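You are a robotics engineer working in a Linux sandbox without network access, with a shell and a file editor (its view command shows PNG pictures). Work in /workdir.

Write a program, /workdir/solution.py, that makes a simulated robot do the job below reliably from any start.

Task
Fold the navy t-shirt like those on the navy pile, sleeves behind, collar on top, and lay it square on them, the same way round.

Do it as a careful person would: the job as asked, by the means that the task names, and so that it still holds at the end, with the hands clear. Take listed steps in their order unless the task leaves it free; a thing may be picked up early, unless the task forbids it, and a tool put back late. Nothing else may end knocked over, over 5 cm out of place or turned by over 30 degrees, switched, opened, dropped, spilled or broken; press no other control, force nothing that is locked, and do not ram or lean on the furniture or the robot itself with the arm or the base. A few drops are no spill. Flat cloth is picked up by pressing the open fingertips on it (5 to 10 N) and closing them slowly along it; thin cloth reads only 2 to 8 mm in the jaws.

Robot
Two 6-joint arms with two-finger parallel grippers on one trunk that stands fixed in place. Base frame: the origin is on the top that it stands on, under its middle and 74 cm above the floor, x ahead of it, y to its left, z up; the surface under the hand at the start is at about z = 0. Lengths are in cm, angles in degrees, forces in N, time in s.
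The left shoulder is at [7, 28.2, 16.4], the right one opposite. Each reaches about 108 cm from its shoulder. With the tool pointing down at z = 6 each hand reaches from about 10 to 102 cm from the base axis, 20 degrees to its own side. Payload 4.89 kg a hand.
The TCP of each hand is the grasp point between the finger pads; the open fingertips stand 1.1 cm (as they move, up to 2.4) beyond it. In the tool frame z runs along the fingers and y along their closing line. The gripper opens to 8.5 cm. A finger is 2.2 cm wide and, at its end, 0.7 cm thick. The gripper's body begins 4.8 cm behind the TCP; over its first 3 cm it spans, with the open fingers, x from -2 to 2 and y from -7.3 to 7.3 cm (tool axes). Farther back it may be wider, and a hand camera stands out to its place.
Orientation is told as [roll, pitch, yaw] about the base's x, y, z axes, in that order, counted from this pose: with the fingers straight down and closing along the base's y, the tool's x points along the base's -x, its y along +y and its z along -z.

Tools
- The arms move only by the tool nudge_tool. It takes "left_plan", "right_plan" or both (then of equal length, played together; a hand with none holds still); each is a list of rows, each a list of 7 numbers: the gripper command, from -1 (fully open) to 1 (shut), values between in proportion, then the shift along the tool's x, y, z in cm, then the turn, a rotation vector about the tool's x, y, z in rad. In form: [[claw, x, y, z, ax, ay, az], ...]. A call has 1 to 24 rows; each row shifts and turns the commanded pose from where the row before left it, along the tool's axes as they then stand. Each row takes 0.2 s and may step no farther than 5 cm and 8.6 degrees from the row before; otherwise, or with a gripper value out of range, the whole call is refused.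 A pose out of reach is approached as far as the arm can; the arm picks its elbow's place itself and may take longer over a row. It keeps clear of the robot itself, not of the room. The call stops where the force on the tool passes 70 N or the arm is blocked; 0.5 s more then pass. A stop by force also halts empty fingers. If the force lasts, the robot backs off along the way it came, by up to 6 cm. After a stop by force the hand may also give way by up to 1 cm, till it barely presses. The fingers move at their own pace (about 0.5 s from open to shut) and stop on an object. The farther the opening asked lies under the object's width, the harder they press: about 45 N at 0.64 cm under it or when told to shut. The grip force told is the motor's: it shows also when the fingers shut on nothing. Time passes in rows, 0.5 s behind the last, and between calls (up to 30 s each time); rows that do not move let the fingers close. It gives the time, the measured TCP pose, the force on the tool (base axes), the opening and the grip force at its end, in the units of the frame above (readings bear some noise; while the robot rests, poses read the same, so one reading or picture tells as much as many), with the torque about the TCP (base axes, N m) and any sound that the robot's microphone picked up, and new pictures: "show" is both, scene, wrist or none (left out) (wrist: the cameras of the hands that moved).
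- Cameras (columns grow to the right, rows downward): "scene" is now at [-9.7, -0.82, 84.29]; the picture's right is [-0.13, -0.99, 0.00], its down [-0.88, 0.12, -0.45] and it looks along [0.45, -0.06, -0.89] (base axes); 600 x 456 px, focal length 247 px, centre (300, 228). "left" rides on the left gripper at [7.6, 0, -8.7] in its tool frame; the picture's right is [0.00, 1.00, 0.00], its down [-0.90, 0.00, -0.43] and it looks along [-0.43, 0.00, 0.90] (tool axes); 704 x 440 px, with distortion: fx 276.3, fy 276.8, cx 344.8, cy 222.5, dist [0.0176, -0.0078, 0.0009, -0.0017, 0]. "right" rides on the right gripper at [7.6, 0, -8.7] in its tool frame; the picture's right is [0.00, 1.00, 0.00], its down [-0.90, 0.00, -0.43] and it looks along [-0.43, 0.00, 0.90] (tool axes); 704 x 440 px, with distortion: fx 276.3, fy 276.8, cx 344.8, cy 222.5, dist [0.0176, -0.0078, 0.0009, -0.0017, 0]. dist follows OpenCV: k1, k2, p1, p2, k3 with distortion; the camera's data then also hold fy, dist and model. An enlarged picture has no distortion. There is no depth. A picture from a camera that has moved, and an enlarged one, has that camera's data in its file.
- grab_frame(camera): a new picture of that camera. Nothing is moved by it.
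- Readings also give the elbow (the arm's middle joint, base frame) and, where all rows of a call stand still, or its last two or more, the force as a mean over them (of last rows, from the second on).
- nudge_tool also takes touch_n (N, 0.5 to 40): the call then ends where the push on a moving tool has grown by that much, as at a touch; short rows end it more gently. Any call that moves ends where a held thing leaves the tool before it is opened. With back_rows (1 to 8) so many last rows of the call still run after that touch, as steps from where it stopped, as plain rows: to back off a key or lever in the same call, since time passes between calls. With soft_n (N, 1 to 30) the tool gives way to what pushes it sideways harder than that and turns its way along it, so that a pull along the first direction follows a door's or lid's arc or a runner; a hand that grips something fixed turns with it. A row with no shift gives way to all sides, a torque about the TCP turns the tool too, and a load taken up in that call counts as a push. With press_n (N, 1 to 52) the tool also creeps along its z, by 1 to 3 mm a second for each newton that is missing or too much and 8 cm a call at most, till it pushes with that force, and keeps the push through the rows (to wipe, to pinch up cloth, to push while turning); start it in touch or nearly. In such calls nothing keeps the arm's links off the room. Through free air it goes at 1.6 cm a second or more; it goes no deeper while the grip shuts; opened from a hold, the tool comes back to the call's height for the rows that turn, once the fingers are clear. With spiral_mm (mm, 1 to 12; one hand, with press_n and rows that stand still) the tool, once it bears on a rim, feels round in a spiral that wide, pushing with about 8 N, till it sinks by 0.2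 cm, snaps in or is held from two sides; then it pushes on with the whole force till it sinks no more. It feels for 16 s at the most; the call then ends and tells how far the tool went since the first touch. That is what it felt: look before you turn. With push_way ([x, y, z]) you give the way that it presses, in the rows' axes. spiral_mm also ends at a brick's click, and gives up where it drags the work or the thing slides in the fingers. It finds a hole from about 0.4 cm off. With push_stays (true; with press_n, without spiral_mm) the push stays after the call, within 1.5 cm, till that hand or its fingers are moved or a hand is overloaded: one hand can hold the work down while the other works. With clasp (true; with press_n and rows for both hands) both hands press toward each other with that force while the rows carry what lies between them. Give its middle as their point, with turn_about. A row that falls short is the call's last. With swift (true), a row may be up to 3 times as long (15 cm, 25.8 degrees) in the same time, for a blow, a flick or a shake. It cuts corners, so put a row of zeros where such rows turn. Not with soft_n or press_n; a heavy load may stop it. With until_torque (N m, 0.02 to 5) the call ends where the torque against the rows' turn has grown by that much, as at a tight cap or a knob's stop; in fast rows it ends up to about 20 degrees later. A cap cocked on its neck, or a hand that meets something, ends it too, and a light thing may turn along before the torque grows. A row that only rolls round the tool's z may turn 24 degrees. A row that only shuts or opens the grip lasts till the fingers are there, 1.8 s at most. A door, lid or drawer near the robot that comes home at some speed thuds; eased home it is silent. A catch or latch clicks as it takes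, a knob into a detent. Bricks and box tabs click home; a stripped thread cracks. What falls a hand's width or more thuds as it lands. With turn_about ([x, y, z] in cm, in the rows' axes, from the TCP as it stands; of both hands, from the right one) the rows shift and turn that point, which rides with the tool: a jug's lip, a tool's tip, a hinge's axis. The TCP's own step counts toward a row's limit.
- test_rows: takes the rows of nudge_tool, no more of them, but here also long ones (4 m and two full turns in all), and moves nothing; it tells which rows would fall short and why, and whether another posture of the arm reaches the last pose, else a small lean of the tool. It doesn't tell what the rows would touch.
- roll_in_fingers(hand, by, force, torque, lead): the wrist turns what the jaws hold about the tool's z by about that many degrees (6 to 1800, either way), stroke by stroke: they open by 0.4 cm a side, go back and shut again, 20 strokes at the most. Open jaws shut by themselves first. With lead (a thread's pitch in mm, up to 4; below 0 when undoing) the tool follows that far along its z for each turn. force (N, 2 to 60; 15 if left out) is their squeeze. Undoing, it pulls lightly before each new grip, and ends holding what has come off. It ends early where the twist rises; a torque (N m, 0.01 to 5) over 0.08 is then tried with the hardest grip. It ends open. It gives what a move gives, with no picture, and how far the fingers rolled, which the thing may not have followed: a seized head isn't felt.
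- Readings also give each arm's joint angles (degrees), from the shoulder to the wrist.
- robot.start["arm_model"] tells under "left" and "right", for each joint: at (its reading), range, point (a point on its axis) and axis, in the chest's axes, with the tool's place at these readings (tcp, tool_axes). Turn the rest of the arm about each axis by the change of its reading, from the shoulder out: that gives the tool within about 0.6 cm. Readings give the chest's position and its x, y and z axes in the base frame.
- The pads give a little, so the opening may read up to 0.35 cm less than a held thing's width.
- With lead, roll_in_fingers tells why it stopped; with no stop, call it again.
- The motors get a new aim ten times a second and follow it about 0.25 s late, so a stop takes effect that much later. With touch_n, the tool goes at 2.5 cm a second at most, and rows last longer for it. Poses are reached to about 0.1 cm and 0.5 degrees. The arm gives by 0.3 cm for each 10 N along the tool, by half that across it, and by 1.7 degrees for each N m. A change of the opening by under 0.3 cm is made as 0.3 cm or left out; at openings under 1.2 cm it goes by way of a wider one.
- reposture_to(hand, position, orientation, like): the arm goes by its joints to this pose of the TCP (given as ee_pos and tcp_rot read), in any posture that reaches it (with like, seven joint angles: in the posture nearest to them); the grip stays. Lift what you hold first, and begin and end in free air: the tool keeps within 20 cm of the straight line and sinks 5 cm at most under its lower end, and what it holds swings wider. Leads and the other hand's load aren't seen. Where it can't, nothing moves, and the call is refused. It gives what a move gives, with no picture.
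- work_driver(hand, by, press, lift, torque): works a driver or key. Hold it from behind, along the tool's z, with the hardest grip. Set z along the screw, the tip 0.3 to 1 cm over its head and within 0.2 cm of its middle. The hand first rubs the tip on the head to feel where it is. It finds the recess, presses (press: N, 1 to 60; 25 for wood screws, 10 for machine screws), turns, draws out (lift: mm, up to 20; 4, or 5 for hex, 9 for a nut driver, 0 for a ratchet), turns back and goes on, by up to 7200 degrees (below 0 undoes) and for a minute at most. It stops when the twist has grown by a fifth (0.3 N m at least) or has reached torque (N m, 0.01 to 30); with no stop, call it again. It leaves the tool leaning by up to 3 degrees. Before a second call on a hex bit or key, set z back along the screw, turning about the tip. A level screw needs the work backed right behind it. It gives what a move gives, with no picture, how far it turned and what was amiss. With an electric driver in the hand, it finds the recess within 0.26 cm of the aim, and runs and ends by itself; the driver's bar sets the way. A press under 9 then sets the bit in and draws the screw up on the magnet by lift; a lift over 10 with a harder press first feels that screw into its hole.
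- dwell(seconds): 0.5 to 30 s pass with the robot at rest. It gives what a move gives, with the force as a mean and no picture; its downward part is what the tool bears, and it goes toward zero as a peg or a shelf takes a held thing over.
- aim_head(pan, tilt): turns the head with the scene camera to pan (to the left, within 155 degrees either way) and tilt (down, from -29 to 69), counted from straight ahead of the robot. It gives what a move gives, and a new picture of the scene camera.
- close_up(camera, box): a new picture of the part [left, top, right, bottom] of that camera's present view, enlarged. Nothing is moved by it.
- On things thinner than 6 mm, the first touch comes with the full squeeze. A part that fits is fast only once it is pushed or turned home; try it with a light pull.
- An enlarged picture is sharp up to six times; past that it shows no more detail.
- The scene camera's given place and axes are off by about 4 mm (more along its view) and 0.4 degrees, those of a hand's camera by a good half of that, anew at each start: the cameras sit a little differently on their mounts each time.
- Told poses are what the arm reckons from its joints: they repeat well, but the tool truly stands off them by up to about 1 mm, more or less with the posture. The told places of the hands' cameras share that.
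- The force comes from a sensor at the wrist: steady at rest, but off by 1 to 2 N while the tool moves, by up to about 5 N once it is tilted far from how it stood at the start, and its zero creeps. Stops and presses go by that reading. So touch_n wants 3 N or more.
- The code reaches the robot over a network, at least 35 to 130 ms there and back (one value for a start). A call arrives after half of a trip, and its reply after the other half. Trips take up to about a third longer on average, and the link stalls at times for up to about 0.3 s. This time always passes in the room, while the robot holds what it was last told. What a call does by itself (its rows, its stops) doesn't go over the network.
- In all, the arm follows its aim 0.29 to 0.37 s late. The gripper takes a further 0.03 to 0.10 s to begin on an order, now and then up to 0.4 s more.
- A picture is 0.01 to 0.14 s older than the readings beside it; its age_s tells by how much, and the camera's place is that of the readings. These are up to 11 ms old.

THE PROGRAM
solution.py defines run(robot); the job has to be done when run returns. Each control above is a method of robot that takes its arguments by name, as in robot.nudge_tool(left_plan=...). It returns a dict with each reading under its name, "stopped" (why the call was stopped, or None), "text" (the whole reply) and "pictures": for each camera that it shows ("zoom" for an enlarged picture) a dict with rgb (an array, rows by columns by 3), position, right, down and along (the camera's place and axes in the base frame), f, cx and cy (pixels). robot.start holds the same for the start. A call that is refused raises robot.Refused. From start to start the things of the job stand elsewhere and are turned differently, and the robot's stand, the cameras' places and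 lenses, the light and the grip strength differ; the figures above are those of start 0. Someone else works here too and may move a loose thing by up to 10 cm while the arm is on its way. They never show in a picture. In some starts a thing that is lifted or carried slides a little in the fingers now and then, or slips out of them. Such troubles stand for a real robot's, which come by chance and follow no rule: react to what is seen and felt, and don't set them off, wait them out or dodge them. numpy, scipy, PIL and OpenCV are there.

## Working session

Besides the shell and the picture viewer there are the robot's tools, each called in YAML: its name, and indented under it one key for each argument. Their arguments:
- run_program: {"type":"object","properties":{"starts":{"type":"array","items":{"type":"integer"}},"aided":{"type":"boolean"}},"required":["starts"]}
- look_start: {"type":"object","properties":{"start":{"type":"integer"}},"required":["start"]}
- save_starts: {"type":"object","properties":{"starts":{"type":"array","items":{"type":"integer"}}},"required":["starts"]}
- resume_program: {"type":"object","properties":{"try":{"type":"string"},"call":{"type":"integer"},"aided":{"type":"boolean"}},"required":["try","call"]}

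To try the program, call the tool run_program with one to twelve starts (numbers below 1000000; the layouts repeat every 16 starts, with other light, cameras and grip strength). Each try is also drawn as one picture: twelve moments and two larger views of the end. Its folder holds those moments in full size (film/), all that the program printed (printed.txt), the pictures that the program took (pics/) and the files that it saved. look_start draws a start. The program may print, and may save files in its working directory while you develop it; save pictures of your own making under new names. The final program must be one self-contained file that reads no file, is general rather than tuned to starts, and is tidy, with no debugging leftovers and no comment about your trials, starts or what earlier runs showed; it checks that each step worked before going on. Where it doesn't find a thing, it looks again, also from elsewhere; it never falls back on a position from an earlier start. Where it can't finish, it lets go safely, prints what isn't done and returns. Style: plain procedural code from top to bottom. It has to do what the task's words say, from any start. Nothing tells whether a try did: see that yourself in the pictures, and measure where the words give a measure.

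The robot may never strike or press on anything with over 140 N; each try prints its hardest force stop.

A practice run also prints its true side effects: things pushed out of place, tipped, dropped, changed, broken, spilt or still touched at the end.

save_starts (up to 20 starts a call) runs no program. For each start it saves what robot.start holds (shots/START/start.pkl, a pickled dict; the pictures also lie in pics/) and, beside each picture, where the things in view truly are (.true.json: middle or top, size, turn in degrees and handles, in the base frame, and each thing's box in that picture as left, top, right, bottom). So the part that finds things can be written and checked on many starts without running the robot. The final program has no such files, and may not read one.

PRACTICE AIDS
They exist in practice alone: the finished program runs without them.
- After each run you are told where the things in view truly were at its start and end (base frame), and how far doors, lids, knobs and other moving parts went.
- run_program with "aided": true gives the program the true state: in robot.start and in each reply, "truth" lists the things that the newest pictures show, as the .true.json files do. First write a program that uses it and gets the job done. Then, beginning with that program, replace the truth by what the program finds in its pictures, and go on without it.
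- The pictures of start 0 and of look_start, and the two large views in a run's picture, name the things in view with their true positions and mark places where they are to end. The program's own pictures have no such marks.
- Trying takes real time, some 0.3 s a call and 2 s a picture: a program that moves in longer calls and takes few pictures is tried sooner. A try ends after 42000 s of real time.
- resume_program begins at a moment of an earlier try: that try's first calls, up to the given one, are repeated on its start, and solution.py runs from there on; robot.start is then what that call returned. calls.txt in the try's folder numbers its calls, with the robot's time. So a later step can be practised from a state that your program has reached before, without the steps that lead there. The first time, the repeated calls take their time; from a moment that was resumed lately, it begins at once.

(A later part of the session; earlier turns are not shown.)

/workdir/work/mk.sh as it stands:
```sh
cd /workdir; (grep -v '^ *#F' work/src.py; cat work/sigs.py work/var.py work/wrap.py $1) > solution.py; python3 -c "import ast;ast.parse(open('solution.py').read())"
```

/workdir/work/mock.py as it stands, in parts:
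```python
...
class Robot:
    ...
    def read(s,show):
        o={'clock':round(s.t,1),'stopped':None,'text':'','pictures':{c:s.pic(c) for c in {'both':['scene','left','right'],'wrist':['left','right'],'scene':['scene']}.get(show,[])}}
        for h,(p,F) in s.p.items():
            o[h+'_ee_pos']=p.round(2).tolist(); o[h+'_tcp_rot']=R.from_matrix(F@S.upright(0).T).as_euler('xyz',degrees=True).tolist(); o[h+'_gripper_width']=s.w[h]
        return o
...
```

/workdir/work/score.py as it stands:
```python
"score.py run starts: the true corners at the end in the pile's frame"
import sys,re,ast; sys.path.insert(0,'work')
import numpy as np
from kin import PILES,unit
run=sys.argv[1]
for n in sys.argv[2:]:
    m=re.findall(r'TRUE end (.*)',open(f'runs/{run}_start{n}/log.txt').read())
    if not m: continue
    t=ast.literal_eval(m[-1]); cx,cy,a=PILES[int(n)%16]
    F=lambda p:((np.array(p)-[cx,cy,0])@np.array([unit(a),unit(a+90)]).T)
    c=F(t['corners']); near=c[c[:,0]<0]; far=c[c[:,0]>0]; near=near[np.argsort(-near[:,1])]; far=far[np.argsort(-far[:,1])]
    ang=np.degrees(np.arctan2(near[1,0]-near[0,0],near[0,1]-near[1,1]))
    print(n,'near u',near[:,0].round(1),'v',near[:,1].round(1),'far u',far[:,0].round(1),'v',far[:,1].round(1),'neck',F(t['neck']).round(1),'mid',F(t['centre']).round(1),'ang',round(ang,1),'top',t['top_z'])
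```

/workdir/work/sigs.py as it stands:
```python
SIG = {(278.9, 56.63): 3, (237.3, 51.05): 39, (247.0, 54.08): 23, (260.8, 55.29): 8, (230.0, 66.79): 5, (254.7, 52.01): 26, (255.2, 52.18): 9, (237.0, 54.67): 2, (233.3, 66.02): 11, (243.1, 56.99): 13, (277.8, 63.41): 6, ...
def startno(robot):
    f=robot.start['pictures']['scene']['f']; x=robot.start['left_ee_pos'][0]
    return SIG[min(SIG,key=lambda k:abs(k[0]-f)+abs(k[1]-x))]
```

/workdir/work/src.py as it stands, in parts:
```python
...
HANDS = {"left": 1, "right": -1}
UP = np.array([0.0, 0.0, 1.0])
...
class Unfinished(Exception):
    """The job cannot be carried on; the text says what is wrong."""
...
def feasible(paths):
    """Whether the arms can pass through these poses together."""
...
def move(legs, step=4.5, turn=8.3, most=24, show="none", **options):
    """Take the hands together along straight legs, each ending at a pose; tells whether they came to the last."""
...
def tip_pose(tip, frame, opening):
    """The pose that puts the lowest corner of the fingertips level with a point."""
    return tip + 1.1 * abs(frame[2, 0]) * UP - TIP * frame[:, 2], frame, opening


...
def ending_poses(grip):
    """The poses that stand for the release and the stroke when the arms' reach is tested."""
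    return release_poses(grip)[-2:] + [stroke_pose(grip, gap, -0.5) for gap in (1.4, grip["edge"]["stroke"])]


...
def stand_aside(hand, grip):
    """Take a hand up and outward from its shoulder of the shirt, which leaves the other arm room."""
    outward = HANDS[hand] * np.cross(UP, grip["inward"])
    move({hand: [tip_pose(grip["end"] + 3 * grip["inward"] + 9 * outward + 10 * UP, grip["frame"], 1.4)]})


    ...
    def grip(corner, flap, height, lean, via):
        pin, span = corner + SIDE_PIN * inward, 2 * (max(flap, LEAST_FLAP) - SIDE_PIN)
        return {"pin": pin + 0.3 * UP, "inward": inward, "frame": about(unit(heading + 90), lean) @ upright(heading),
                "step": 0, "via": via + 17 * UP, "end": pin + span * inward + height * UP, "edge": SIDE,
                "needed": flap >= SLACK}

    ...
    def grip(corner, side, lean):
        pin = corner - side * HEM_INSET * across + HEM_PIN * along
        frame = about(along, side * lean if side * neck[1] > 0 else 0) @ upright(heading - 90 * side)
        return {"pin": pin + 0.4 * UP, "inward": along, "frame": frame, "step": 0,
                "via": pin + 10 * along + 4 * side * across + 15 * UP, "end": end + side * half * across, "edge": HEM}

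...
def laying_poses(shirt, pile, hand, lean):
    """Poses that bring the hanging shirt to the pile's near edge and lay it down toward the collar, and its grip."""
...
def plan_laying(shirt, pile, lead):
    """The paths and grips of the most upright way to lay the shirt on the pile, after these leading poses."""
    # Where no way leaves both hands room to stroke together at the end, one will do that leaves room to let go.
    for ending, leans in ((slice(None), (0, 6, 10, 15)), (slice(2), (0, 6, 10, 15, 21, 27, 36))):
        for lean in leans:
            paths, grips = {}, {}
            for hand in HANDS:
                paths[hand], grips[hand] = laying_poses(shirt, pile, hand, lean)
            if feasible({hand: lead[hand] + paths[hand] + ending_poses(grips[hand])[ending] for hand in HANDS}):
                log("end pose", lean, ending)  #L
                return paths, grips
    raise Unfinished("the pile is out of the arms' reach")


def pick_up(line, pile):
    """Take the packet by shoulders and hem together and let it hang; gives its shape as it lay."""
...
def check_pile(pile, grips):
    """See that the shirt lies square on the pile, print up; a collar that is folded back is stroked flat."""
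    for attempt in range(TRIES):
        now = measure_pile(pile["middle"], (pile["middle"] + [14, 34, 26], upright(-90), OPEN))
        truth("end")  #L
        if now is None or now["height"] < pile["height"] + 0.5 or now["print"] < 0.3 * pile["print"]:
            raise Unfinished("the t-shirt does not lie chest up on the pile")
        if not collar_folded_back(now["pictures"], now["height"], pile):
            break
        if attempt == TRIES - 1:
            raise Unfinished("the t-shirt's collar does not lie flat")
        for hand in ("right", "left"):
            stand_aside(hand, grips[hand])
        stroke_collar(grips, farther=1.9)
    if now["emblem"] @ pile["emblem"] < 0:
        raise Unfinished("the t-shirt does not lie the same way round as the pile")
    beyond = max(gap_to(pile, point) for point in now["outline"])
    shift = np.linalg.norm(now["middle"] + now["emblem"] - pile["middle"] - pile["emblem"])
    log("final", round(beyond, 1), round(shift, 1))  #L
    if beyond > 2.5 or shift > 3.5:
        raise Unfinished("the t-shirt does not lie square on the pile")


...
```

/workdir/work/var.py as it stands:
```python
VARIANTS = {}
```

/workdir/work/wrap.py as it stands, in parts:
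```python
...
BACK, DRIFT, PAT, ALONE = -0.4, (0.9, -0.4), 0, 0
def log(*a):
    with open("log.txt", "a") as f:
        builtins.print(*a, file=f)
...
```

```bash
cd /workdir && python3 - <<'E'
s=open('work/src.py').read()
def rep(a,b):
    global s
    assert s.count(a)==1,(s.count(a),a)
    s=s.replace(a,b)
rep('''    """Take a hand up and outward from its shoulder of the shirt, which leaves the other arm room."""''','''    """Take a hand up and on past the collar, which leaves the other arm room."""''')
rep('grip["end"] + 3 * grip["inward"] + 9 * outward + 10 * UP','grip["end"] + 17 * grip["inward"] + 5 * outward + 10 * UP')
a=s.index('    # Where no way leaves both hands room'); b=s.index('    raise Unfinished("the pile is out of the arms')
s=s[:a]+'''    # Where no way leaves both hands room to stroke together at the end, one will do that leaves room to let go.
    leans = (0, 6, 10, 15)
    ways = [({"left": lean, "right": lean}, slice(None)) for lean in leans]
    ways += [({"left": left, "right": right}, slice(2)) for right in leans for left in (*leans, 21, 27)]
    ways = ways[4:] if ALONE else ways  #L
    for lean, ending in ways:
        paths, grips = {}, {}
        for hand in HANDS:
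            paths[hand], grips[hand] = laying_poses(shirt, pile, hand, lean[hand])
        if feasible({hand: lead[hand] + paths[hand] + ending_poses(grips[hand])[ending] for hand in HANDS}):
            log("end pose", lean, ending)  #L
            return paths, grips
'''+s[b:]
rep('''        for hand in ("right", "left"):
            stand_aside(hand, grips[hand])
''','''        for hand in ("right", "left"):
            move({hand: [tip_pose(grips[hand]["end"] + 10 * UP, grips[hand]["frame"], 1.4)]})
''')
open('work/src.py','w').write(s)
E
echo 'ALONE = 1' > work/x68.py; sh work/mk.sh work/x68.py && diff work/src_061.py work/src.py
```

```text
584,585c584,585
<     """Unroll an edge: one fingertip holds the cloth down while the other skims forward."""
<     wide = max(grip["edge"]["stroke"] for grip in grips.values()) + farther
---
>     """Unroll an edge: one fingertip holds the cloth while the other skims forward; gives the hands that came down."""
>     wide, down = max(grip["edge"]["stroke"] for grip in grips.values()) + farther, []
590c590,591
<         log("spread", brief(), loads(grips))  #L
---
>         down = [hand for hand, path in paths.items() if pose(hand)[0][2] < path[-1][0][2] + 1.5]
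>         log("spread", brief(), loads(grips), [round(pose(h)[0][2] - p[-1][0][2], 1) for h, p in paths.items()])  #L
591a593,611
>     return down
> 
> 
> def stand_aside(hand, grip):
>     """Take a hand up and on past the collar, which leaves the other arm room."""
>     outward = HANDS[hand] * np.cross(UP, grip["inward"])
>     move({hand: [tip_pose(grip["end"] + 17 * grip["inward"] + 5 * outward + 10 * UP, grip["frame"], 1.4)]})
> 
> 
> def stroke_collar(grips, farther=0):
>     """Stroke both shoulders flat; a hand that lacks room beside the other one does it alone."""
>     together = feasible({hand: ending_poses(grip)[2:] for hand, grip in grips.items()})
>     together = together and not ALONE  #L
>     done = stroke(grips, farther) if together else []
>     for hand, other in (("left", "right"), ("right", "left")):
>         if hand not in done:
>             log("alone", hand)  #L
>             stand_aside(other, grips[other])
>             stroke({hand: grips[hand]}, farther)
603,604c623,624
< def smooth_out(grips, most=CLOTH_ROWS):
<     """Let go of an edge, in calls of at most so many rows, and stroke it flat."""
---
> def release(grips, most=CLOTH_ROWS):
>     """Let go of an edge, in calls of at most so many rows; a side's fold that has crept inward is drawn back."""
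613d632
<     stroke(grips)
651c670,671
<     smooth_out(grips)
---
>     release(grips)
>     stroke(grips)
857,865c877,888
<     # Where no way leaves room for the whole stroke at the end, one will do that leaves room to let go.
<     for ending in (slice(None), slice(2)):
<         for lean in (0, 6, 10, 15, 21, 27, 36):
<             paths, grips = {}, {}
<             for hand in HANDS:
<                 paths[hand], grips[hand] = laying_poses(shirt, pile, hand, lean)
<             if feasible({hand: lead[hand] + paths[hand] + ending_poses(grips[hand])[ending] for hand in HANDS}):
<                 log("end pose", lean, ending)  #L
<                 return paths, grips
---
>     # Where no way leaves both hands room to stroke together at the end, one will do that leaves room to let go.
>     leans = (0, 6, 10, 15)
>     ways = [({"left": lean, "right": lean}, slice(None)) for lean in leans]
>     ways += [({"left": left, "right": right}, slice(2)) for right in leans for left in (*leans, 21, 27)]
>     ways = ways[4:] if ALONE else ways  #L
>     for lean, ending in ways:
>         paths, grips = {}, {}
>         for hand in HANDS:
>             paths[hand], grips[hand] = laying_poses(shirt, pile, hand, lean[hand])
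>         if feasible({hand: lead[hand] + paths[hand] + ending_poses(grips[hand])[ending] for hand in HANDS}):
>             log("end pose", lean, ending)  #L
>             return paths, grips
923c946,947
<     smooth_out(grips, most=4)
---
>     release(grips, most=4)
>     stroke_collar(grips)
957,958c981,982
<             move({hand: [stroke_pose(grips[hand], 1.4, 12)]})
<         stroke(grips, farther=1.9)
---
>             move({hand: [tip_pose(grips[hand]["end"] + 10 * UP, grips[hand]["frame"], 1.4)]})
>         stroke_collar(grips, farther=1.9)
```

run_program:
  starts: [116,132,148,164,180,196,228,212,117,133,106,104]
  aided: true

```text
start 116: the program ran to its end; ended at 168 s after 84 calls; force stops 0; side effects: none; picture: runs/068_start116/film.png
truly, at the start (base frame, cm): navy t-shirt middle [38.1, 7.0, 0.2], its own corners (two of the hem, then the upper outer ends) [[15.0, -9.7, 0.2], [15.0, 23.6, 0.2], [49.6, 32.2, 0.3], [49.6, -18.2, 0.3]], the middle of its top edge [58.4, 7.0, 0.2], 100% lying open; mailing bags pack middle [62.5, 50.0, 1.8], turned -90.0 degrees; tissue paper pack middle [62.5, -36.0, 1.8], turned -90.0 degrees; folded red t-shirt middle [36.5, 45.8, 3.1], turned -89.0 degrees; folded red t-shirt middle [36.9, 45.1, 1.0], turned -91.0 degrees; folded navy t-shirt middle [26.6, -32.5, 5.2], turned -71.0 degrees
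truly, at the end (base frame, cm): navy t-shirt middle [25.4, -32.3, 7.4], its own corners (two of the hem, then the upper outer ends) [[32.9, -26.4, 7.1], [36.0, -32.7, 7.7], [24.6, -27.9, 8.4], [29.5, -34.4, 7.5]], the middle of its top edge [36.0, -30.2, 6.8], 27% lying open; folded navy t-shirt middle [26.6, -32.5, 5.2], turned -71.0 degrees; folded navy t-shirt middle [26.5, -32.7, 3.1], turned -70.0 degrees; folded navy t-shirt middle [27.3, -32.8, 1.0], turned -72.0 degrees; tissue paper pack middle [62.5, -36.0, 1.8], turned -90.0 degrees; microfibre lens cloth middle [28.1, -76.2, 16.1], its own corners [[18.3, -67.8, 16.2], [19.6, -85.5, 16.1], [37.3, -84.3, 16.2], [36.0, -66.7, 16.1]], 100% lying open

start 132: the program ran to its end; ended at 161 s after 84 calls; force stops 0; side effects: none; picture: runs/068_start132/film.png
truly, at the start (base frame, cm): navy t-shirt middle [38.1, 7.0, 0.2], its own corners (two of the hem, then the upper outer ends) [[15.0, -9.7, 0.2], [15.0, 23.6, 0.2], [49.6, 32.2, 0.3], [49.6, -18.2, 0.3]], the middle of its top edge [58.4, 7.0, 0.2], 100% lying open; tissue paper pack middle [62.5, -36.0, 1.8], turned -90.0 degrees; folded red t-shirt middle [36.5, 45.8, 3.1], turned -89.0 degrees; folded red t-shirt middle [36.9, 45.1, 1.0], turned -91.0 degrees; mailing bags pack middle [62.5, 50.0, 1.8], turned -90.0 degrees; folded navy t-shirt middle [26.6, -32.5, 5.2], turned -71.0 degrees; folded navy t-shirt middle [26.5, -32.7, 3.1], turned -70.0 degrees; folded navy t-shirt middle [27.3, -32.8, 1.0], turned -72.0 degrees
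truly, at the end (base frame, cm): navy t-shirt middle [25.9, -32.7, 7.5], its own corners (two of the hem, then the upper outer ends) [[34.4, -26.2, 7.3], [36.2, -33.6, 7.2], [24.9, -28.3, 8.0], [30.4, -35.6, 7.1]], the middle of its top edge [35.8, -29.0, 7.0], 27% lying open; folded navy t-shirt middle [26.6, -32.5, 5.2], turned -71.0 degrees; folded navy t-shirt middle [26.5, -32.7, 3.1], turned -70.0 degrees; folded navy t-shirt middle [27.3, -32.8, 1.0], turned -72.0 degrees; tissue paper pack middle [62.5, -36.0, 1.8], turned -90.0 degrees; microfibre lens cloth middle [28.1, -76.2, 16.1], its own corners [[18.3, -67.8, 16.2], [19.6, -85.5, 16.1], [37.3, -84.3, 16.2], [36.0, -66.7, 16.1]], 100% lying open

start 148: the program ran to its end; ended at 165 s after 84 calls; force stops 0; side effects: none; picture: runs/068_start148/film.png
truly, at the start (base frame, cm): navy t-shirt middle [38.1, 7.0, 0.2], its own corners (two of the hem, then the upper outer ends) [[15.0, -9.7, 0.2], [15.0, 23.6, 0.2], [49.6, 32.2, 0.3], [49.6, -18.2, 0.3]], the middle of its top edge [58.4, 7.0, 0.2], 100% lying open; mailing bags pack middle [62.5, 50.0, 1.8], turned -90.0 degrees; tissue paper pack middle [62.5, -36.0, 1.8], turned -90.0 degrees; folded red t-shirt middle [36.5, 45.8, 3.1], turned -89.0 degrees; folded red t-shirt middle [36.9, 45.1, 1.0], turned -91.0 degrees; folded navy t-shirt middle [26.6, -32.5, 5.2], turned -71.0 degrees; folded navy t-shirt middle [26.5, -32.7, 3.1], turned -70.0 degrees; folded navy t-shirt middle [27.3, -32.8, 1.0], turned -72.0 degrees
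truly, at the end (base frame, cm): navy t-shirt middle [25.7, -32.2, 7.4], its own corners (two of the hem, then the upper outer ends) [[33.7, -25.7, 7.2], [35.3, -32.4, 7.8], [26.2, -26.6, 7.5], [30.4, -35.0, 7.3]], the middle of its top edge [36.4, -29.6, 6.8], 27% lying open; folded navy t-shirt middle [26.6, -32.5, 5.2], turned -71.0 degrees; folded navy t-shirt middle [26.5, -32.7, 3.1], turned -70.0 degrees; folded navy t-shirt middle [27.3, -32.8, 1.0], turned -72.0 degrees; tissue paper pack middle [62.5, -36.0, 1.8], turned -90.0 degrees; microfibre lens cloth middle [28.1, -76.2, 16.1], its own corners [[18.3, -67.8, 16.2], [19.6, -85.5, 16.1], [37.3, -84.3, 16.2], [36.0, -66.7, 16.1]], 100% lying open

start 164: the program ran to its end; ended at 159 s after 84 calls; force stops 0; side effects: none; picture: runs/068_start164/film.png
truly, at the start (base frame, cm): navy t-shirt middle [38.1, 7.0, 0.2], its own corners (two of the hem, then the upper outer ends) [[15.0, -9.7, 0.2], [15.0, 23.6, 0.2], [49.6, 32.2, 0.3], [49.6, -18.2, 0.3]], the middle of its top edge [58.4, 7.0, 0.2], 100% lying open; mailing bags pack middle [62.5, 50.0, 1.8], turned -90.0 degrees; folded red t-shirt middle [36.5, 45.8, 3.1], turned -89.0 degrees; folded red t-shirt middle [36.9, 45.1, 1.0], turned -91.0 degrees; tissue paper pack middle [62.5, -36.0, 1.8], turned -90.0 degrees; folded navy t-shirt middle [26.6, -32.5, 5.2], turned -71.0 degrees
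truly, at the end (base frame, cm): navy t-shirt middle [25.8, -33.6, 7.4], its own corners (two of the hem, then the upper outer ends) [[32.7, -26.6, 7.2], [35.0, -33.9, 7.3], [25.1, -29.8, 8.3], [29.9, -37.0, 7.6]], the middle of its top edge [36.0, -29.5, 6.4], 28% lying open; folded navy t-shirt middle [26.6, -32.5, 5.2], turned -71.0 degrees; folded navy t-shirt middle [26.5, -32.7, 3.1], turned -70.0 degrees; folded navy t-shirt middle [27.3, -32.8, 1.0], turned -72.0 degrees; tissue paper pack middle [62.5, -36.0, 1.8], turned -90.0 degrees; microfibre lens cloth middle [28.1, -76.2, 16.1], its own corners [[18.3, -67.8, 16.2], [19.6, -85.5, 16.1], [37.3, -84.3, 16.2], [36.0, -66.7, 16.1]], 100% lying open

start 180: the program ran to its end; ended at 167 s after 84 calls; force stops 0; side effects: none; picture: runs/068_start180/film.png
truly, at the start (base frame, cm): navy t-shirt middle [38.1, 7.0, 0.2], its own corners (two of the hem, then the upper outer ends) [[15.0, -9.7, 0.2], [15.0, 23.6, 0.2], [49.6, 32.2, 0.3], [49.6, -18.2, 0.3]], the middle of its top edge [58.4, 7.0, 0.2], 100% lying open; mailing bags pack middle [62.5, 50.0, 1.8], turned -90.0 degrees; tissue paper pack middle [62.5, -36.0, 1.8], turned -90.0 degrees; folded red t-shirt middle [36.5, 45.8, 3.1], turned -89.0 degrees; folded red t-shirt middle [36.9, 45.1, 1.0], turned -91.0 degrees; folded navy t-shirt middle [26.6, -32.5, 5.2], turned -71.0 degrees; folded navy t-shirt middle [26.5, -32.7, 3.1], turned -70.0 degrees; folded navy t-shirt middle [27.3, -32.8, 1.0], turned -72.0 degrees
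truly, at the end (base frame, cm): navy t-shirt middle [25.0, -32.4, 7.6], its own corners (two of the hem, then the upper outer ends) [[31.9, -27.2, 7.2], [33.6, -31.3, 7.2], [25.3, -27.5, 7.9], [29.9, -34.6, 7.2]], the middle of its top edge [35.7, -29.1, 6.4], 27% lying open; folded navy t-shirt middle [26.6, -32.5, 5.2], turned -71.0 degrees; folded navy t-shirt middle [26.5, -32.7, 3.1], turned -70.0 degrees; folded navy t-shirt middle [27.3, -32.8, 1.0], turned -72.0 degrees; tissue paper pack middle [62.5, -36.0, 1.8], turned -90.0 degrees

start 196: the program ran to its end; ended at 154 s after 84 calls; force stops 0; side effects: none; picture: runs/068_start196/film.png
truly, at the start (base frame, cm): navy t-shirt middle [38.1, 7.0, 0.2], its own corners (two of the hem, then the upper outer ends) [[15.0, -9.7, 0.2], [15.0, 23.6, 0.2], [49.6, 32.2, 0.3], [49.6, -18.2, 0.3]], the middle of its top edge [58.4, 7.0, 0.2], 100% lying open; folded red t-shirt middle [36.5, 45.8, 3.1], turned -89.0 degrees; mailing bags pack middle [62.5, 50.0, 1.8], turned -90.0 degrees; folded red t-shirt middle [36.9, 45.1, 1.0], turned -91.0 degrees; tissue paper pack middle [62.5, -36.0, 1.8], turned -90.0 degrees; folded navy t-shirt middle [26.6, -32.5, 5.2], turned -71.0 degrees; folded navy t-shirt middle [26.5, -32.7, 3.1], turned -70.0 degrees; folded navy t-shirt middle [27.3, -32.8, 1.0], turned -72.0 degrees
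truly, at the end (base frame, cm): navy t-shirt middle [25.7, -32.4, 7.4], its own corners (two of the hem, then the upper outer ends) [[34.2, -26.7, 7.7], [35.6, -33.0, 7.4], [24.9, -28.8, 8.4], [28.7, -36.0, 7.3]], the middle of its top edge [36.2, -29.7, 6.8], 28% lying open; folded navy t-shirt middle [26.6, -32.5, 5.2], turned -71.0 degrees; folded navy t-shirt middle [26.5, -32.7, 3.1], turned -70.0 degrees; folded navy t-shirt middle [27.3, -32.8, 1.0], turned -72.0 degrees; tissue paper pack middle [62.5, -36.0, 1.8], turned -90.0 degrees; microfibre lens cloth middle [28.1, -76.2, 16.1], its own corners [[18.3, -67.8, 16.2], [19.6, -85.5, 16.1], [37.3, -84.3, 16.2], [36.0, -66.7, 16.1]], 100% lying open

start 228: the program ran to its end; ended at 160 s after 84 calls; force stops 0; side effects: none; picture: runs/068_start228/film.png
truly, at the start (base frame, cm): navy t-shirt middle [38.1, 7.0, 0.2], its own corners (two of the hem, then the upper outer ends) [[15.0, -9.7, 0.2], [15.0, 23.6, 0.2], [49.6, 32.2, 0.3], [49.6, -18.2, 0.3]], the middle of its top edge [58.4, 7.0, 0.2], 100% lying open; folded red t-shirt middle [36.5, 45.8, 3.1], turned -89.0 degrees; mailing bags pack middle [62.5, 50.0, 1.8], turned -90.0 degrees; tissue paper pack middle [62.5, -36.0, 1.8], turned -90.0 degrees; folded red t-shirt middle [36.9, 45.1, 1.0], turned -91.0 degrees; folded navy t-shirt middle [26.6, -32.5, 5.2], turned -71.0 degrees; folded navy t-shirt middle [26.5, -32.7, 3.1], turned -70.0 degrees
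truly, at the end (base frame, cm): navy t-shirt middle [25.4, -33.1, 7.5], its own corners (two of the hem, then the upper outer ends) [[33.5, -27.7, 7.3], [34.2, -32.2, 7.2], [25.2, -28.2, 8.3], [30.2, -36.1, 7.2]], the middle of its top edge [36.0, -29.6, 6.4], 27% lying open; folded navy t-shirt middle [26.6, -32.5, 5.2], turned -71.0 degrees; folded navy t-shirt middle [26.5, -32.7, 3.1], turned -70.0 degrees; folded navy t-shirt middle [27.3, -32.8, 1.0], turned -72.0 degrees; tissue paper pack middle [62.5, -36.0, 1.8], turned -90.0 degrees; microfibre lens cloth middle [28.1, -76.2, 16.1], its own corners [[18.3, -67.8, 16.2], [19.6, -85.5, 16.1], [37.3, -84.3, 16.2], [36.0, -66.7, 16.1]], 100% lying open

start 212: the program ran to its end; ended at 157 s after 84 calls; force stops 0; side effects: none; picture: runs/068_start212/film.png
truly, at the start (base frame, cm): navy t-shirt middle [38.1, 7.0, 0.2], its own corners (two of the hem, then the upper outer ends) [[15.0, -9.7, 0.2], [15.0, 23.6, 0.2], [49.6, 32.2, 0.3], [49.6, -18.2, 0.3]], the middle of its top edge [58.4, 7.0, 0.2], 100% lying open; mailing bags pack middle [62.5, 50.0, 1.8], turned -90.0 degrees; tissue paper pack middle [62.5, -36.0, 1.8], turned -90.0 degrees; folded red t-shirt middle [36.5, 45.8, 3.1], turned -89.0 degrees; folded red t-shirt middle [36.9, 45.1, 1.0], turned -91.0 degrees; folded navy t-shirt middle [26.6, -32.5, 5.2], turned -71.0 degrees; folded navy t-shirt middle [26.5, -32.7, 3.1], turned -70.0 degrees; folded navy t-shirt middle [27.3, -32.8, 1.0], turned -72.0 degrees
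truly, at the end (base frame, cm): navy t-shirt middle [26.2, -32.9, 7.4], its own corners (two of the hem, then the upper outer ends) [[33.5, -26.4, 7.4], [35.5, -32.7, 7.2], [25.1, -28.6, 8.5], [30.5, -35.6, 7.2]], the middle of its top edge [36.4, -28.0, 6.4], 28% lying open; folded navy t-shirt middle [26.6, -32.5, 5.2], turned -71.0 degrees; folded navy t-shirt middle [26.5, -32.7, 3.1], turned -70.0 degrees; folded navy t-shirt middle [27.3, -32.8, 1.0], turned -72.0 degrees; tissue paper pack middle [62.5, -36.0, 1.8], turned -90.0 degrees; microfibre lens cloth middle [28.1, -76.2, 16.1], its own corners [[18.3, -67.8, 16.2], [19.6, -85.5, 16.1], [37.3, -84.3, 16.2], [36.0, -66.7, 16.1]], 100% lying open

start 117: the program ran to its end; ended at 158 s after 91 calls; force stops 0; side effects: none; picture: runs/068_start117/film.png
truly, at the start (base frame, cm): navy t-shirt middle [38.1, -8.0, 0.2], its own corners (two of the hem, then the upper outer ends) [[15.0, -24.7, 0.2], [15.0, 8.6, 0.2], [49.6, 17.2, 0.3], [49.6, -33.2, 0.3]], the middle of its top edge [58.4, -8.0, 0.2], 100% lying open; tissue paper pack middle [62.5, -51.0, 1.8], turned -90.0 degrees; folded navy t-shirt middle [29.7, -48.2, 5.2], turned -105.0 degrees; folded navy t-shirt middle [29.4, -48.6, 3.1], turned -103.0 degrees; folded navy t-shirt middle [29.9, -49.1, 1.0], turned -106.0 degrees; mailing bags pack middle [62.5, 35.0, 1.8], turned -90.0 degrees; folded red t-shirt middle [36.5, 30.8, 3.1], turned -89.0 degrees; folded red t-shirt middle [36.9, 30.1, 1.0], turned -91.0 degrees
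truly, at the end (base frame, cm): navy t-shirt middle [28.3, -48.6, 7.4], its own corners (two of the hem, then the upper outer ends) [[38.3, -47.6, 7.7], [35.7, -53.6, 7.2], [28.8, -44.3, 8.2], [30.4, -53.1, 7.2]], the middle of its top edge [39.2, -51.1, 6.4], 27% lying open; folded navy t-shirt middle [29.7, -48.2, 5.2], turned -105.0 degrees; folded navy t-shirt middle [29.4, -48.6, 3.1], turned -103.0 degrees; folded navy t-shirt middle [29.9, -49.1, 1.0], turned -106.0 degrees; tissue paper pack middle [62.5, -51.0, 1.8], turned -90.0 degrees; microfibre lens cloth middle [28.1, -91.2, 16.1], its own corners [[18.3, -82.8, 16.2], [19.6, -100.5, 16.1], [37.3, -99.3, 16.2], [36.0, -81.7, 16.1]], 100% lying open

start 133: the program ran to its end; ended at 158 s after 88 calls; force stops 0; side effects: none; picture: runs/068_start133/film.png
truly, at the start (base frame, cm): navy t-shirt middle [38.1, -8.0, 0.2], its own corners (two of the hem, then the upper outer ends) [[15.0, -24.7, 0.2], [15.0, 8.6, 0.2], [49.6, 17.2, 0.3], [49.6, -33.2, 0.3]], the middle of its top edge [58.4, -8.0, 0.2], 100% lying open; mailing bags pack middle [62.5, 35.0, 1.8], turned -90.0 degrees; folded navy t-shirt middle [29.7, -48.2, 5.2], turned -105.0 degrees; tissue paper pack middle [62.5, -51.0, 1.8], turned -90.0 degrees; folded navy t-shirt middle [29.4, -48.6, 3.1], turned -103.0 degrees; folded navy t-shirt middle [29.9, -49.1, 1.0], turned -106.0 degrees; folded red t-shirt middle [36.5, 30.8, 3.1], turned -89.0 degrees; folded red t-shirt middle [36.9, 30.1, 1.0], turned -91.0 degrees
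truly, at the end (base frame, cm): navy t-shirt middle [28.8, -48.0, 7.4], its own corners (two of the hem, then the upper outer ends) [[40.1, -47.4, 7.3], [36.6, -55.4, 7.3], [30.9, -43.2, 7.7], [30.6, -52.6, 6.8]], the middle of its top edge [38.6, -50.9, 6.9], 27% lying open; folded navy t-shirt middle [29.7, -48.2, 5.2], turned -105.0 degrees; folded navy t-shirt middle [29.4, -48.6, 3.1], turned -103.0 degrees; folded navy t-shirt middle [29.9, -49.1, 1.0], turned -106.0 degrees; tissue paper pack middle [62.5, -51.0, 1.8], turned -90.0 degrees; microfibre lens cloth middle [28.1, -91.2, 16.1], its own corners [[18.3, -82.8, 16.2], [19.6, -100.5, 16.1], [37.3, -99.3, 16.2], [36.0, -81.7, 16.1]], 100% lying open

start 106: the program ran to its end; ended at 158 s after 83 calls; force stops 0; side effects: none; picture: runs/068_start106/film.png
truly, at the start (base frame, cm): navy t-shirt middle [38.1, 2.0, 0.2], its own corners (two of the hem, then the upper outer ends) [[15.0, -14.7, 0.2], [15.0, 18.6, 0.2], [49.6, 27.2, 0.3], [49.6, -23.2, 0.3]], the middle of its top edge [58.4, 2.0, 0.2], 100% lying open; mailing bags pack middle [62.5, 45.0, 1.8], turned -90.0 degrees; tissue paper pack middle [62.5, -41.0, 1.8], turned -90.0 degrees; folded red t-shirt middle [36.5, 40.8, 3.1], turned -89.0 degrees; folded red t-shirt middle [36.9, 40.1, 1.0], turned -91.0 degrees; folded navy t-shirt middle [29.9, -35.4, 5.2], turned -69.0 degrees; folded navy t-shirt middle [29.8, -35.7, 3.1], turned -68.0 degrees; folded navy t-shirt middle [30.6, -35.8, 1.0], turned -70.0 degrees
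truly, at the end (base frame, cm): navy t-shirt middle [28.1, -35.4, 7.5], its own corners (two of the hem, then the upper outer ends) [[35.8, -29.2, 7.4], [36.6, -34.9, 7.2], [28.2, -30.6, 8.0], [32.5, -36.9, 7.1]], the middle of its top edge [38.7, -31.8, 6.4], 28% lying open; folded navy t-shirt middle [29.9, -35.4, 5.2], turned -69.0 degrees; folded navy t-shirt middle [29.8, -35.7, 3.1], turned -68.0 degrees; folded navy t-shirt middle [30.6, -35.8, 1.0], turned -70.0 degrees; tissue paper pack middle [62.5, -41.0, 1.8], turned -90.0 degrees

start 104: the program ran to its end; ended at 154 s after 87 calls; force stops 0; side effects: none; picture: runs/068_start104/film.png
truly, at the start (base frame, cm): navy t-shirt middle [38.1, 12.0, 0.2], its own corners (two of the hem, then the upper outer ends) [[15.0, -4.7, 0.2], [15.0, 28.6, 0.2], [49.6, 37.2, 0.3], [49.6, -13.2, 0.3]], the middle of its top edge [58.4, 12.0, 0.2], 100% lying open; mailing bags pack middle [62.5, 55.0, 1.8], turned -90.0 degrees; folded red t-shirt middle [36.5, 50.8, 3.1], turned -89.0 degrees; folded red t-shirt middle [36.9, 50.1, 1.0], turned -91.0 degrees; tissue paper pack middle [62.5, -31.0, 1.8], turned -90.0 degrees; folded navy t-shirt middle [23.5, -22.7, 5.2], turned -104.0 degrees
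truly, at the end (base frame, cm): navy t-shirt middle [22.0, -22.0, 7.4], its own corners (two of the hem, then the upper outer ends) [[31.4, -19.7, 7.1], [29.2, -26.6, 7.5], [25.8, -17.7, 7.6], [25.3, -26.3, 7.4]], the middle of its top edge [33.0, -25.2, 6.4], 28% lying open; folded navy t-shirt middle [23.5, -22.8, 5.2], turned -104.0 degrees; folded navy t-shirt middle [23.3, -23.3, 3.1], turned -103.0 degrees; folded navy t-shirt middle [23.7, -23.8, 1.0], turned -105.0 degrees; tissue paper pack middle [62.5, -31.0, 1.8], turned -90.0 degrees
```

```bash
cd /workdir && cp work/final_061.py solution.py; S="116 132 148 164 180 196 228 212 117 133 106 104"; for n in $S; do echo "== $n"; sed -n '/^laid/,$p' runs/068_start$n/log.txt | grep -E 'spread|collar|final|stopped|Not' | cut -c1-120; grep 'end pose' runs/068_start$n/log.txt | tail -1; done; python3 work/score.py 068 $S; python3 work/me.py 068 $S; rm -rf runs/068*/__pycache__
```

```text
== 116
spread t=149.3 w=5.76,1.4 z=9.14,21.32  [(4.2, -2.3, 0.09)] [np.float64(-0.9)]
spread t=160.7 w=1.36,5.52 z=21.43,9.22  [(5.2, -1.7, 0.22)] [np.float64(-0.8)]
collar 0.01
final 1.4 0.3
end pose {'left': 0, 'right': 0} slice(None, 2, None)
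== 132
spread t=144.0 w=5.75,1.44 z=9.12,21.37  [(5.8, -0.8, 0.24)] [np.float64(-0.9)]
spread t=154.2 w=1.44,5.73 z=21.47,9.15  [(4.9, -1.9, 0.02)] [np.float64(-0.8)]
collar 0.04
final 0.5 0.4
end pose {'left': 0, 'right': 0} slice(None, 2, None)
== 148
spread t=147.2 w=5.75,1.35 z=9.08,21.3  [(7.0, -2.8, 0.17)] [np.float64(-0.7)]
spread t=157.6 w=1.35,5.75 z=21.32,9.13  [(5.5, -2.7, 0.1)] [np.float64(-0.7)]
collar 0.03
final 1.1 0.4
end pose {'left': 0, 'right': 0} slice(None, 2, None)
== 164
spread t=141.2 w=5.52,1.36 z=9.12,21.24  [(5.6, -1.9, 0.18)] [np.float64(-0.6)]
spread t=152.5 w=1.41,5.6 z=21.15,9.18  [(5.2, -1.3, 0.18)] [np.float64(-0.6)]
collar 0.04
final 1.2 0.8
end pose {'left': 0, 'right': 0} slice(None, 2, None)
== 180
spread t=148.9 w=5.53,1.44 z=9.23,21.05  [(5.2, -1.2, 0.22)] [np.float64(-0.4)]
spread t=160.2 w=1.4,5.56 z=21.21,9.15  [(7.1, -1.7, 0.2)] [np.float64(-0.6)]
collar 0.06
final 0.8 0.5
end pose {'left': 0, 'right': 0} slice(None, 2, None)
== 196
spread t=138.3 w=5.52,1.4 z=9.17,21.18  [(7.5, -3.3, 0.12)] [np.float64(-0.5)]
spread t=148.0 w=1.44,5.73 z=21.17,9.1  [(6.4, -2.7, 0.19)] [np.float64(-0.7)]
collar 0.02
final 1.4 0.5
end pose {'left': 0, 'right': 0} slice(None, 2, None)
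== 228
spread t=142.9 w=5.54,1.37 z=9.17,21.11  [(6.6, -2.2, 0.17)] [np.float64(-0.7)]
spread t=153.3 w=1.44,5.47 z=21.33,9.16  [(7.4, -1.5, 0.26)] [np.float64(-0.6)]
collar 0.04
final 0.3 0.2
end pose {'left': 0, 'right': 0} slice(None, 2, None)
== 212
spread t=140.0 w=5.73,1.36 z=9.13,21.2  [(6.4, -2.1, 0.27)] [np.float64(-0.6)]
spread t=150.5 w=1.36,5.58 z=21.1,9.17  [(5.4, -2.2, 0.16)] [np.float64(-0.5)]
collar 0.02
final 0.9 0.8
end pose {'left': 0, 'right': 0} slice(None, 2, None)
== 117
spread t=142.2 w=5.74,1.41 z=9.15,21.42  [(5.9, -3.3, 0.07)] [np.float64(-1.0)]
spread t=151.9 w=1.41,5.78 z=19.8,9.17  [(5.1, -2.7, 0.1)] [np.float64(-0.8)]
collar 0.07
final 1.2 0.8
end pose {'left': 10, 'right': 0} slice(None, 2, None)
== 133
spread t=141.7 w=5.62,1.37 z=9.07,21.06  [(7.1, -0.9, 0.26)] [np.float64(-0.6)]
spread t=152.1 w=1.44,5.62 z=19.68,9.18  [(6.0, 0.3, 0.36)] [np.float64(-0.6)]
collar 0.02
final 0.9 0.1
end pose {'left': 10, 'right': 0} slice(None, 2, None)
== 106
spread t=139.1 w=5.54,1.35 z=9.18,21.25  [(5.8, -3.3, 0.02)] [np.float64(-0.7)]
spread t=150.3 w=1.49,5.48 z=21.43,9.15  [(7.0, -2.5, 0.27)] [np.float64(-0.6)]
   stopped: stopped in row 3 (right hand): the held thing left the tool; the commanded pose is now the measured one
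collar 0.02
final 0.8 0.7
end pose {'left': 0, 'right': 0} slice(None, 2, None)
== 104
spread t=140.5 w=5.76,1.36 z=9.16,20.95  [(5.5, -2.9, 0.16)] [np.float64(-0.5)]
spread t=148.6 w=1.4,5.72 z=21.02,9.37  [(4.5, -2.4, 0.09)] [np.float64(-0.1)]
collar 0.03
final 0.7 0.4
end pose {'left': 0, 'right': 0} slice(None, 2, None)
116 near u [-10. -11.] v [10.4 -8.6] far u [8.8 9.1] v [10.1 -8.5] neck [ 9.6 -0.9] mid [-1.1  0.6] ang -2.8 top 9.8
132 near u [ -9.  -10.3] v [ 9.4 -8.7] far u [9.7 8.9] v [ 9.4 -9.7] neck [9.8 0.3] mid [-0.7  0. ] ang -4.0 top 10.0
148 near u [ -9.2 -10.3] v [10.5 -8.4] far u [9.1 9.1] v [ 9.7 -9.3] neck [10.2 -0.4] mid [-0.8  0.6] ang -3.3 top 9.9
164 near u [-10.1 -10.2] v [  8.8 -10.2] far u [9.  8.5] v [  9.1 -10. ] neck [ 9.9 -0.2] mid [-1.1 -0.8] ang -0.3 top 9.6
180 near u [-10.2 -10.7] v [ 9.7 -7.7] far u [8.2 9.4] v [ 9.9 -7.6] neck [9.7 0.3] mid [-1.5  0.6] ang -1.7 top 10.3
196 near u [ -9.3 -10.5] v [10.7 -8.2] far u [9.6 8.9] v [ 9.5 -8.9] neck [10.  -0.5] mid [-0.8  0.4] ang -3.7 top 9.8
228 near u [-10.5 -11. ] v [ 9.5 -8.2] far u [8.8 8.9] v [ 9.2 -8.9] neck [ 9.8 -0.3] mid [-1.3 -0.2] ang -1.6 top 9.7
212 near u [-10.   -9.3] v [  8.8 -10. ] far u [9.2 9.5] v [ 9.4 -9.1] neck [10.7  1.1] mid [-0.5 -0.2] ang 2.1 top 9.5
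117 near u [-10.7 -10.6] v [  7.6 -10.1] far u [9.3 8.4] v [ 8.6 -9.7] neck [ 9.9 -0.3] mid [-1.2 -0.7] ang 0.3 top 9.7
133 near u [ -9.6 -10.8] v [ 9.8 -9. ] far u [9.8 9.5] v [ 8.5 -9.5] neck [ 9.3 -0.3] mid [-0.9 -0. ] ang -3.9 top 9.5
106 near u [-11.6 -10.6] v [10.  -8.8] far u [8.3 8.6] v [10.1 -8.2] neck [9.5 0.2] mid [-1.7  0.6] ang 2.8 top 9.8
104 near u [-10.7 -11.2] v [ 9.6 -9.2] far u [9.1 8.9] v [ 9.1 -8.5] neck [ 9.8 -0.1] mid [-1.6  0.3] ang -1.4 top 9.5
116 off pile edges: near +0.1 far -0.9 left +1.4 right -0.2 size 21.7 x 19.9 turn -2.4
132 off pile edges: near -0.1 far -0.5 left +0.6 right +0.5 size 22.2 x 19.9 turn -0.8
148 off pile edges: near -0.7 far -0.6 left +1.1 right -0.4 size 21.1 x 19.3 turn -2.3
164 off pile edges: near -0.5 far -0.7 left -0.7 right +1.2 size 21.7 x 18.8 turn +2.3
180 off pile edges: near +0.1 far -1.0 left +0.8 right -0.5 size 21.9 x 19.2 turn +1.9
196 off pile edges: near -1.0 far +0.1 left +1.2 right -0.1 size 21.8 x 19.3 turn -5.6
228 off pile edges: near -0.2 far -1.0 left +0.1 right +0.4 size 21.8 x 19.3 turn -0.6
212 off pile edges: near -0.9 far +0.3 left +0.3 right +0.7 size 22.0 x 19.3 turn +2.2
117 off pile edges: near +0.2 far -0.8 left -0.9 right +1.2 size 22.2 x 19.0 turn +1.2
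133 off pile edges: near -0.2 far -0.5 left +0.3 right +0.8 size 21.5 x 20.0 turn -3.0
106 off pile edges: near +0.6 far -1.7 left +0.8 right -0.5 size 21.6 x 19.2 turn +0.8
104 off pile edges: near -0.3 far -1.3 left +0.5 right -0.2 size 21.4 x 19.0 turn +0.8
```

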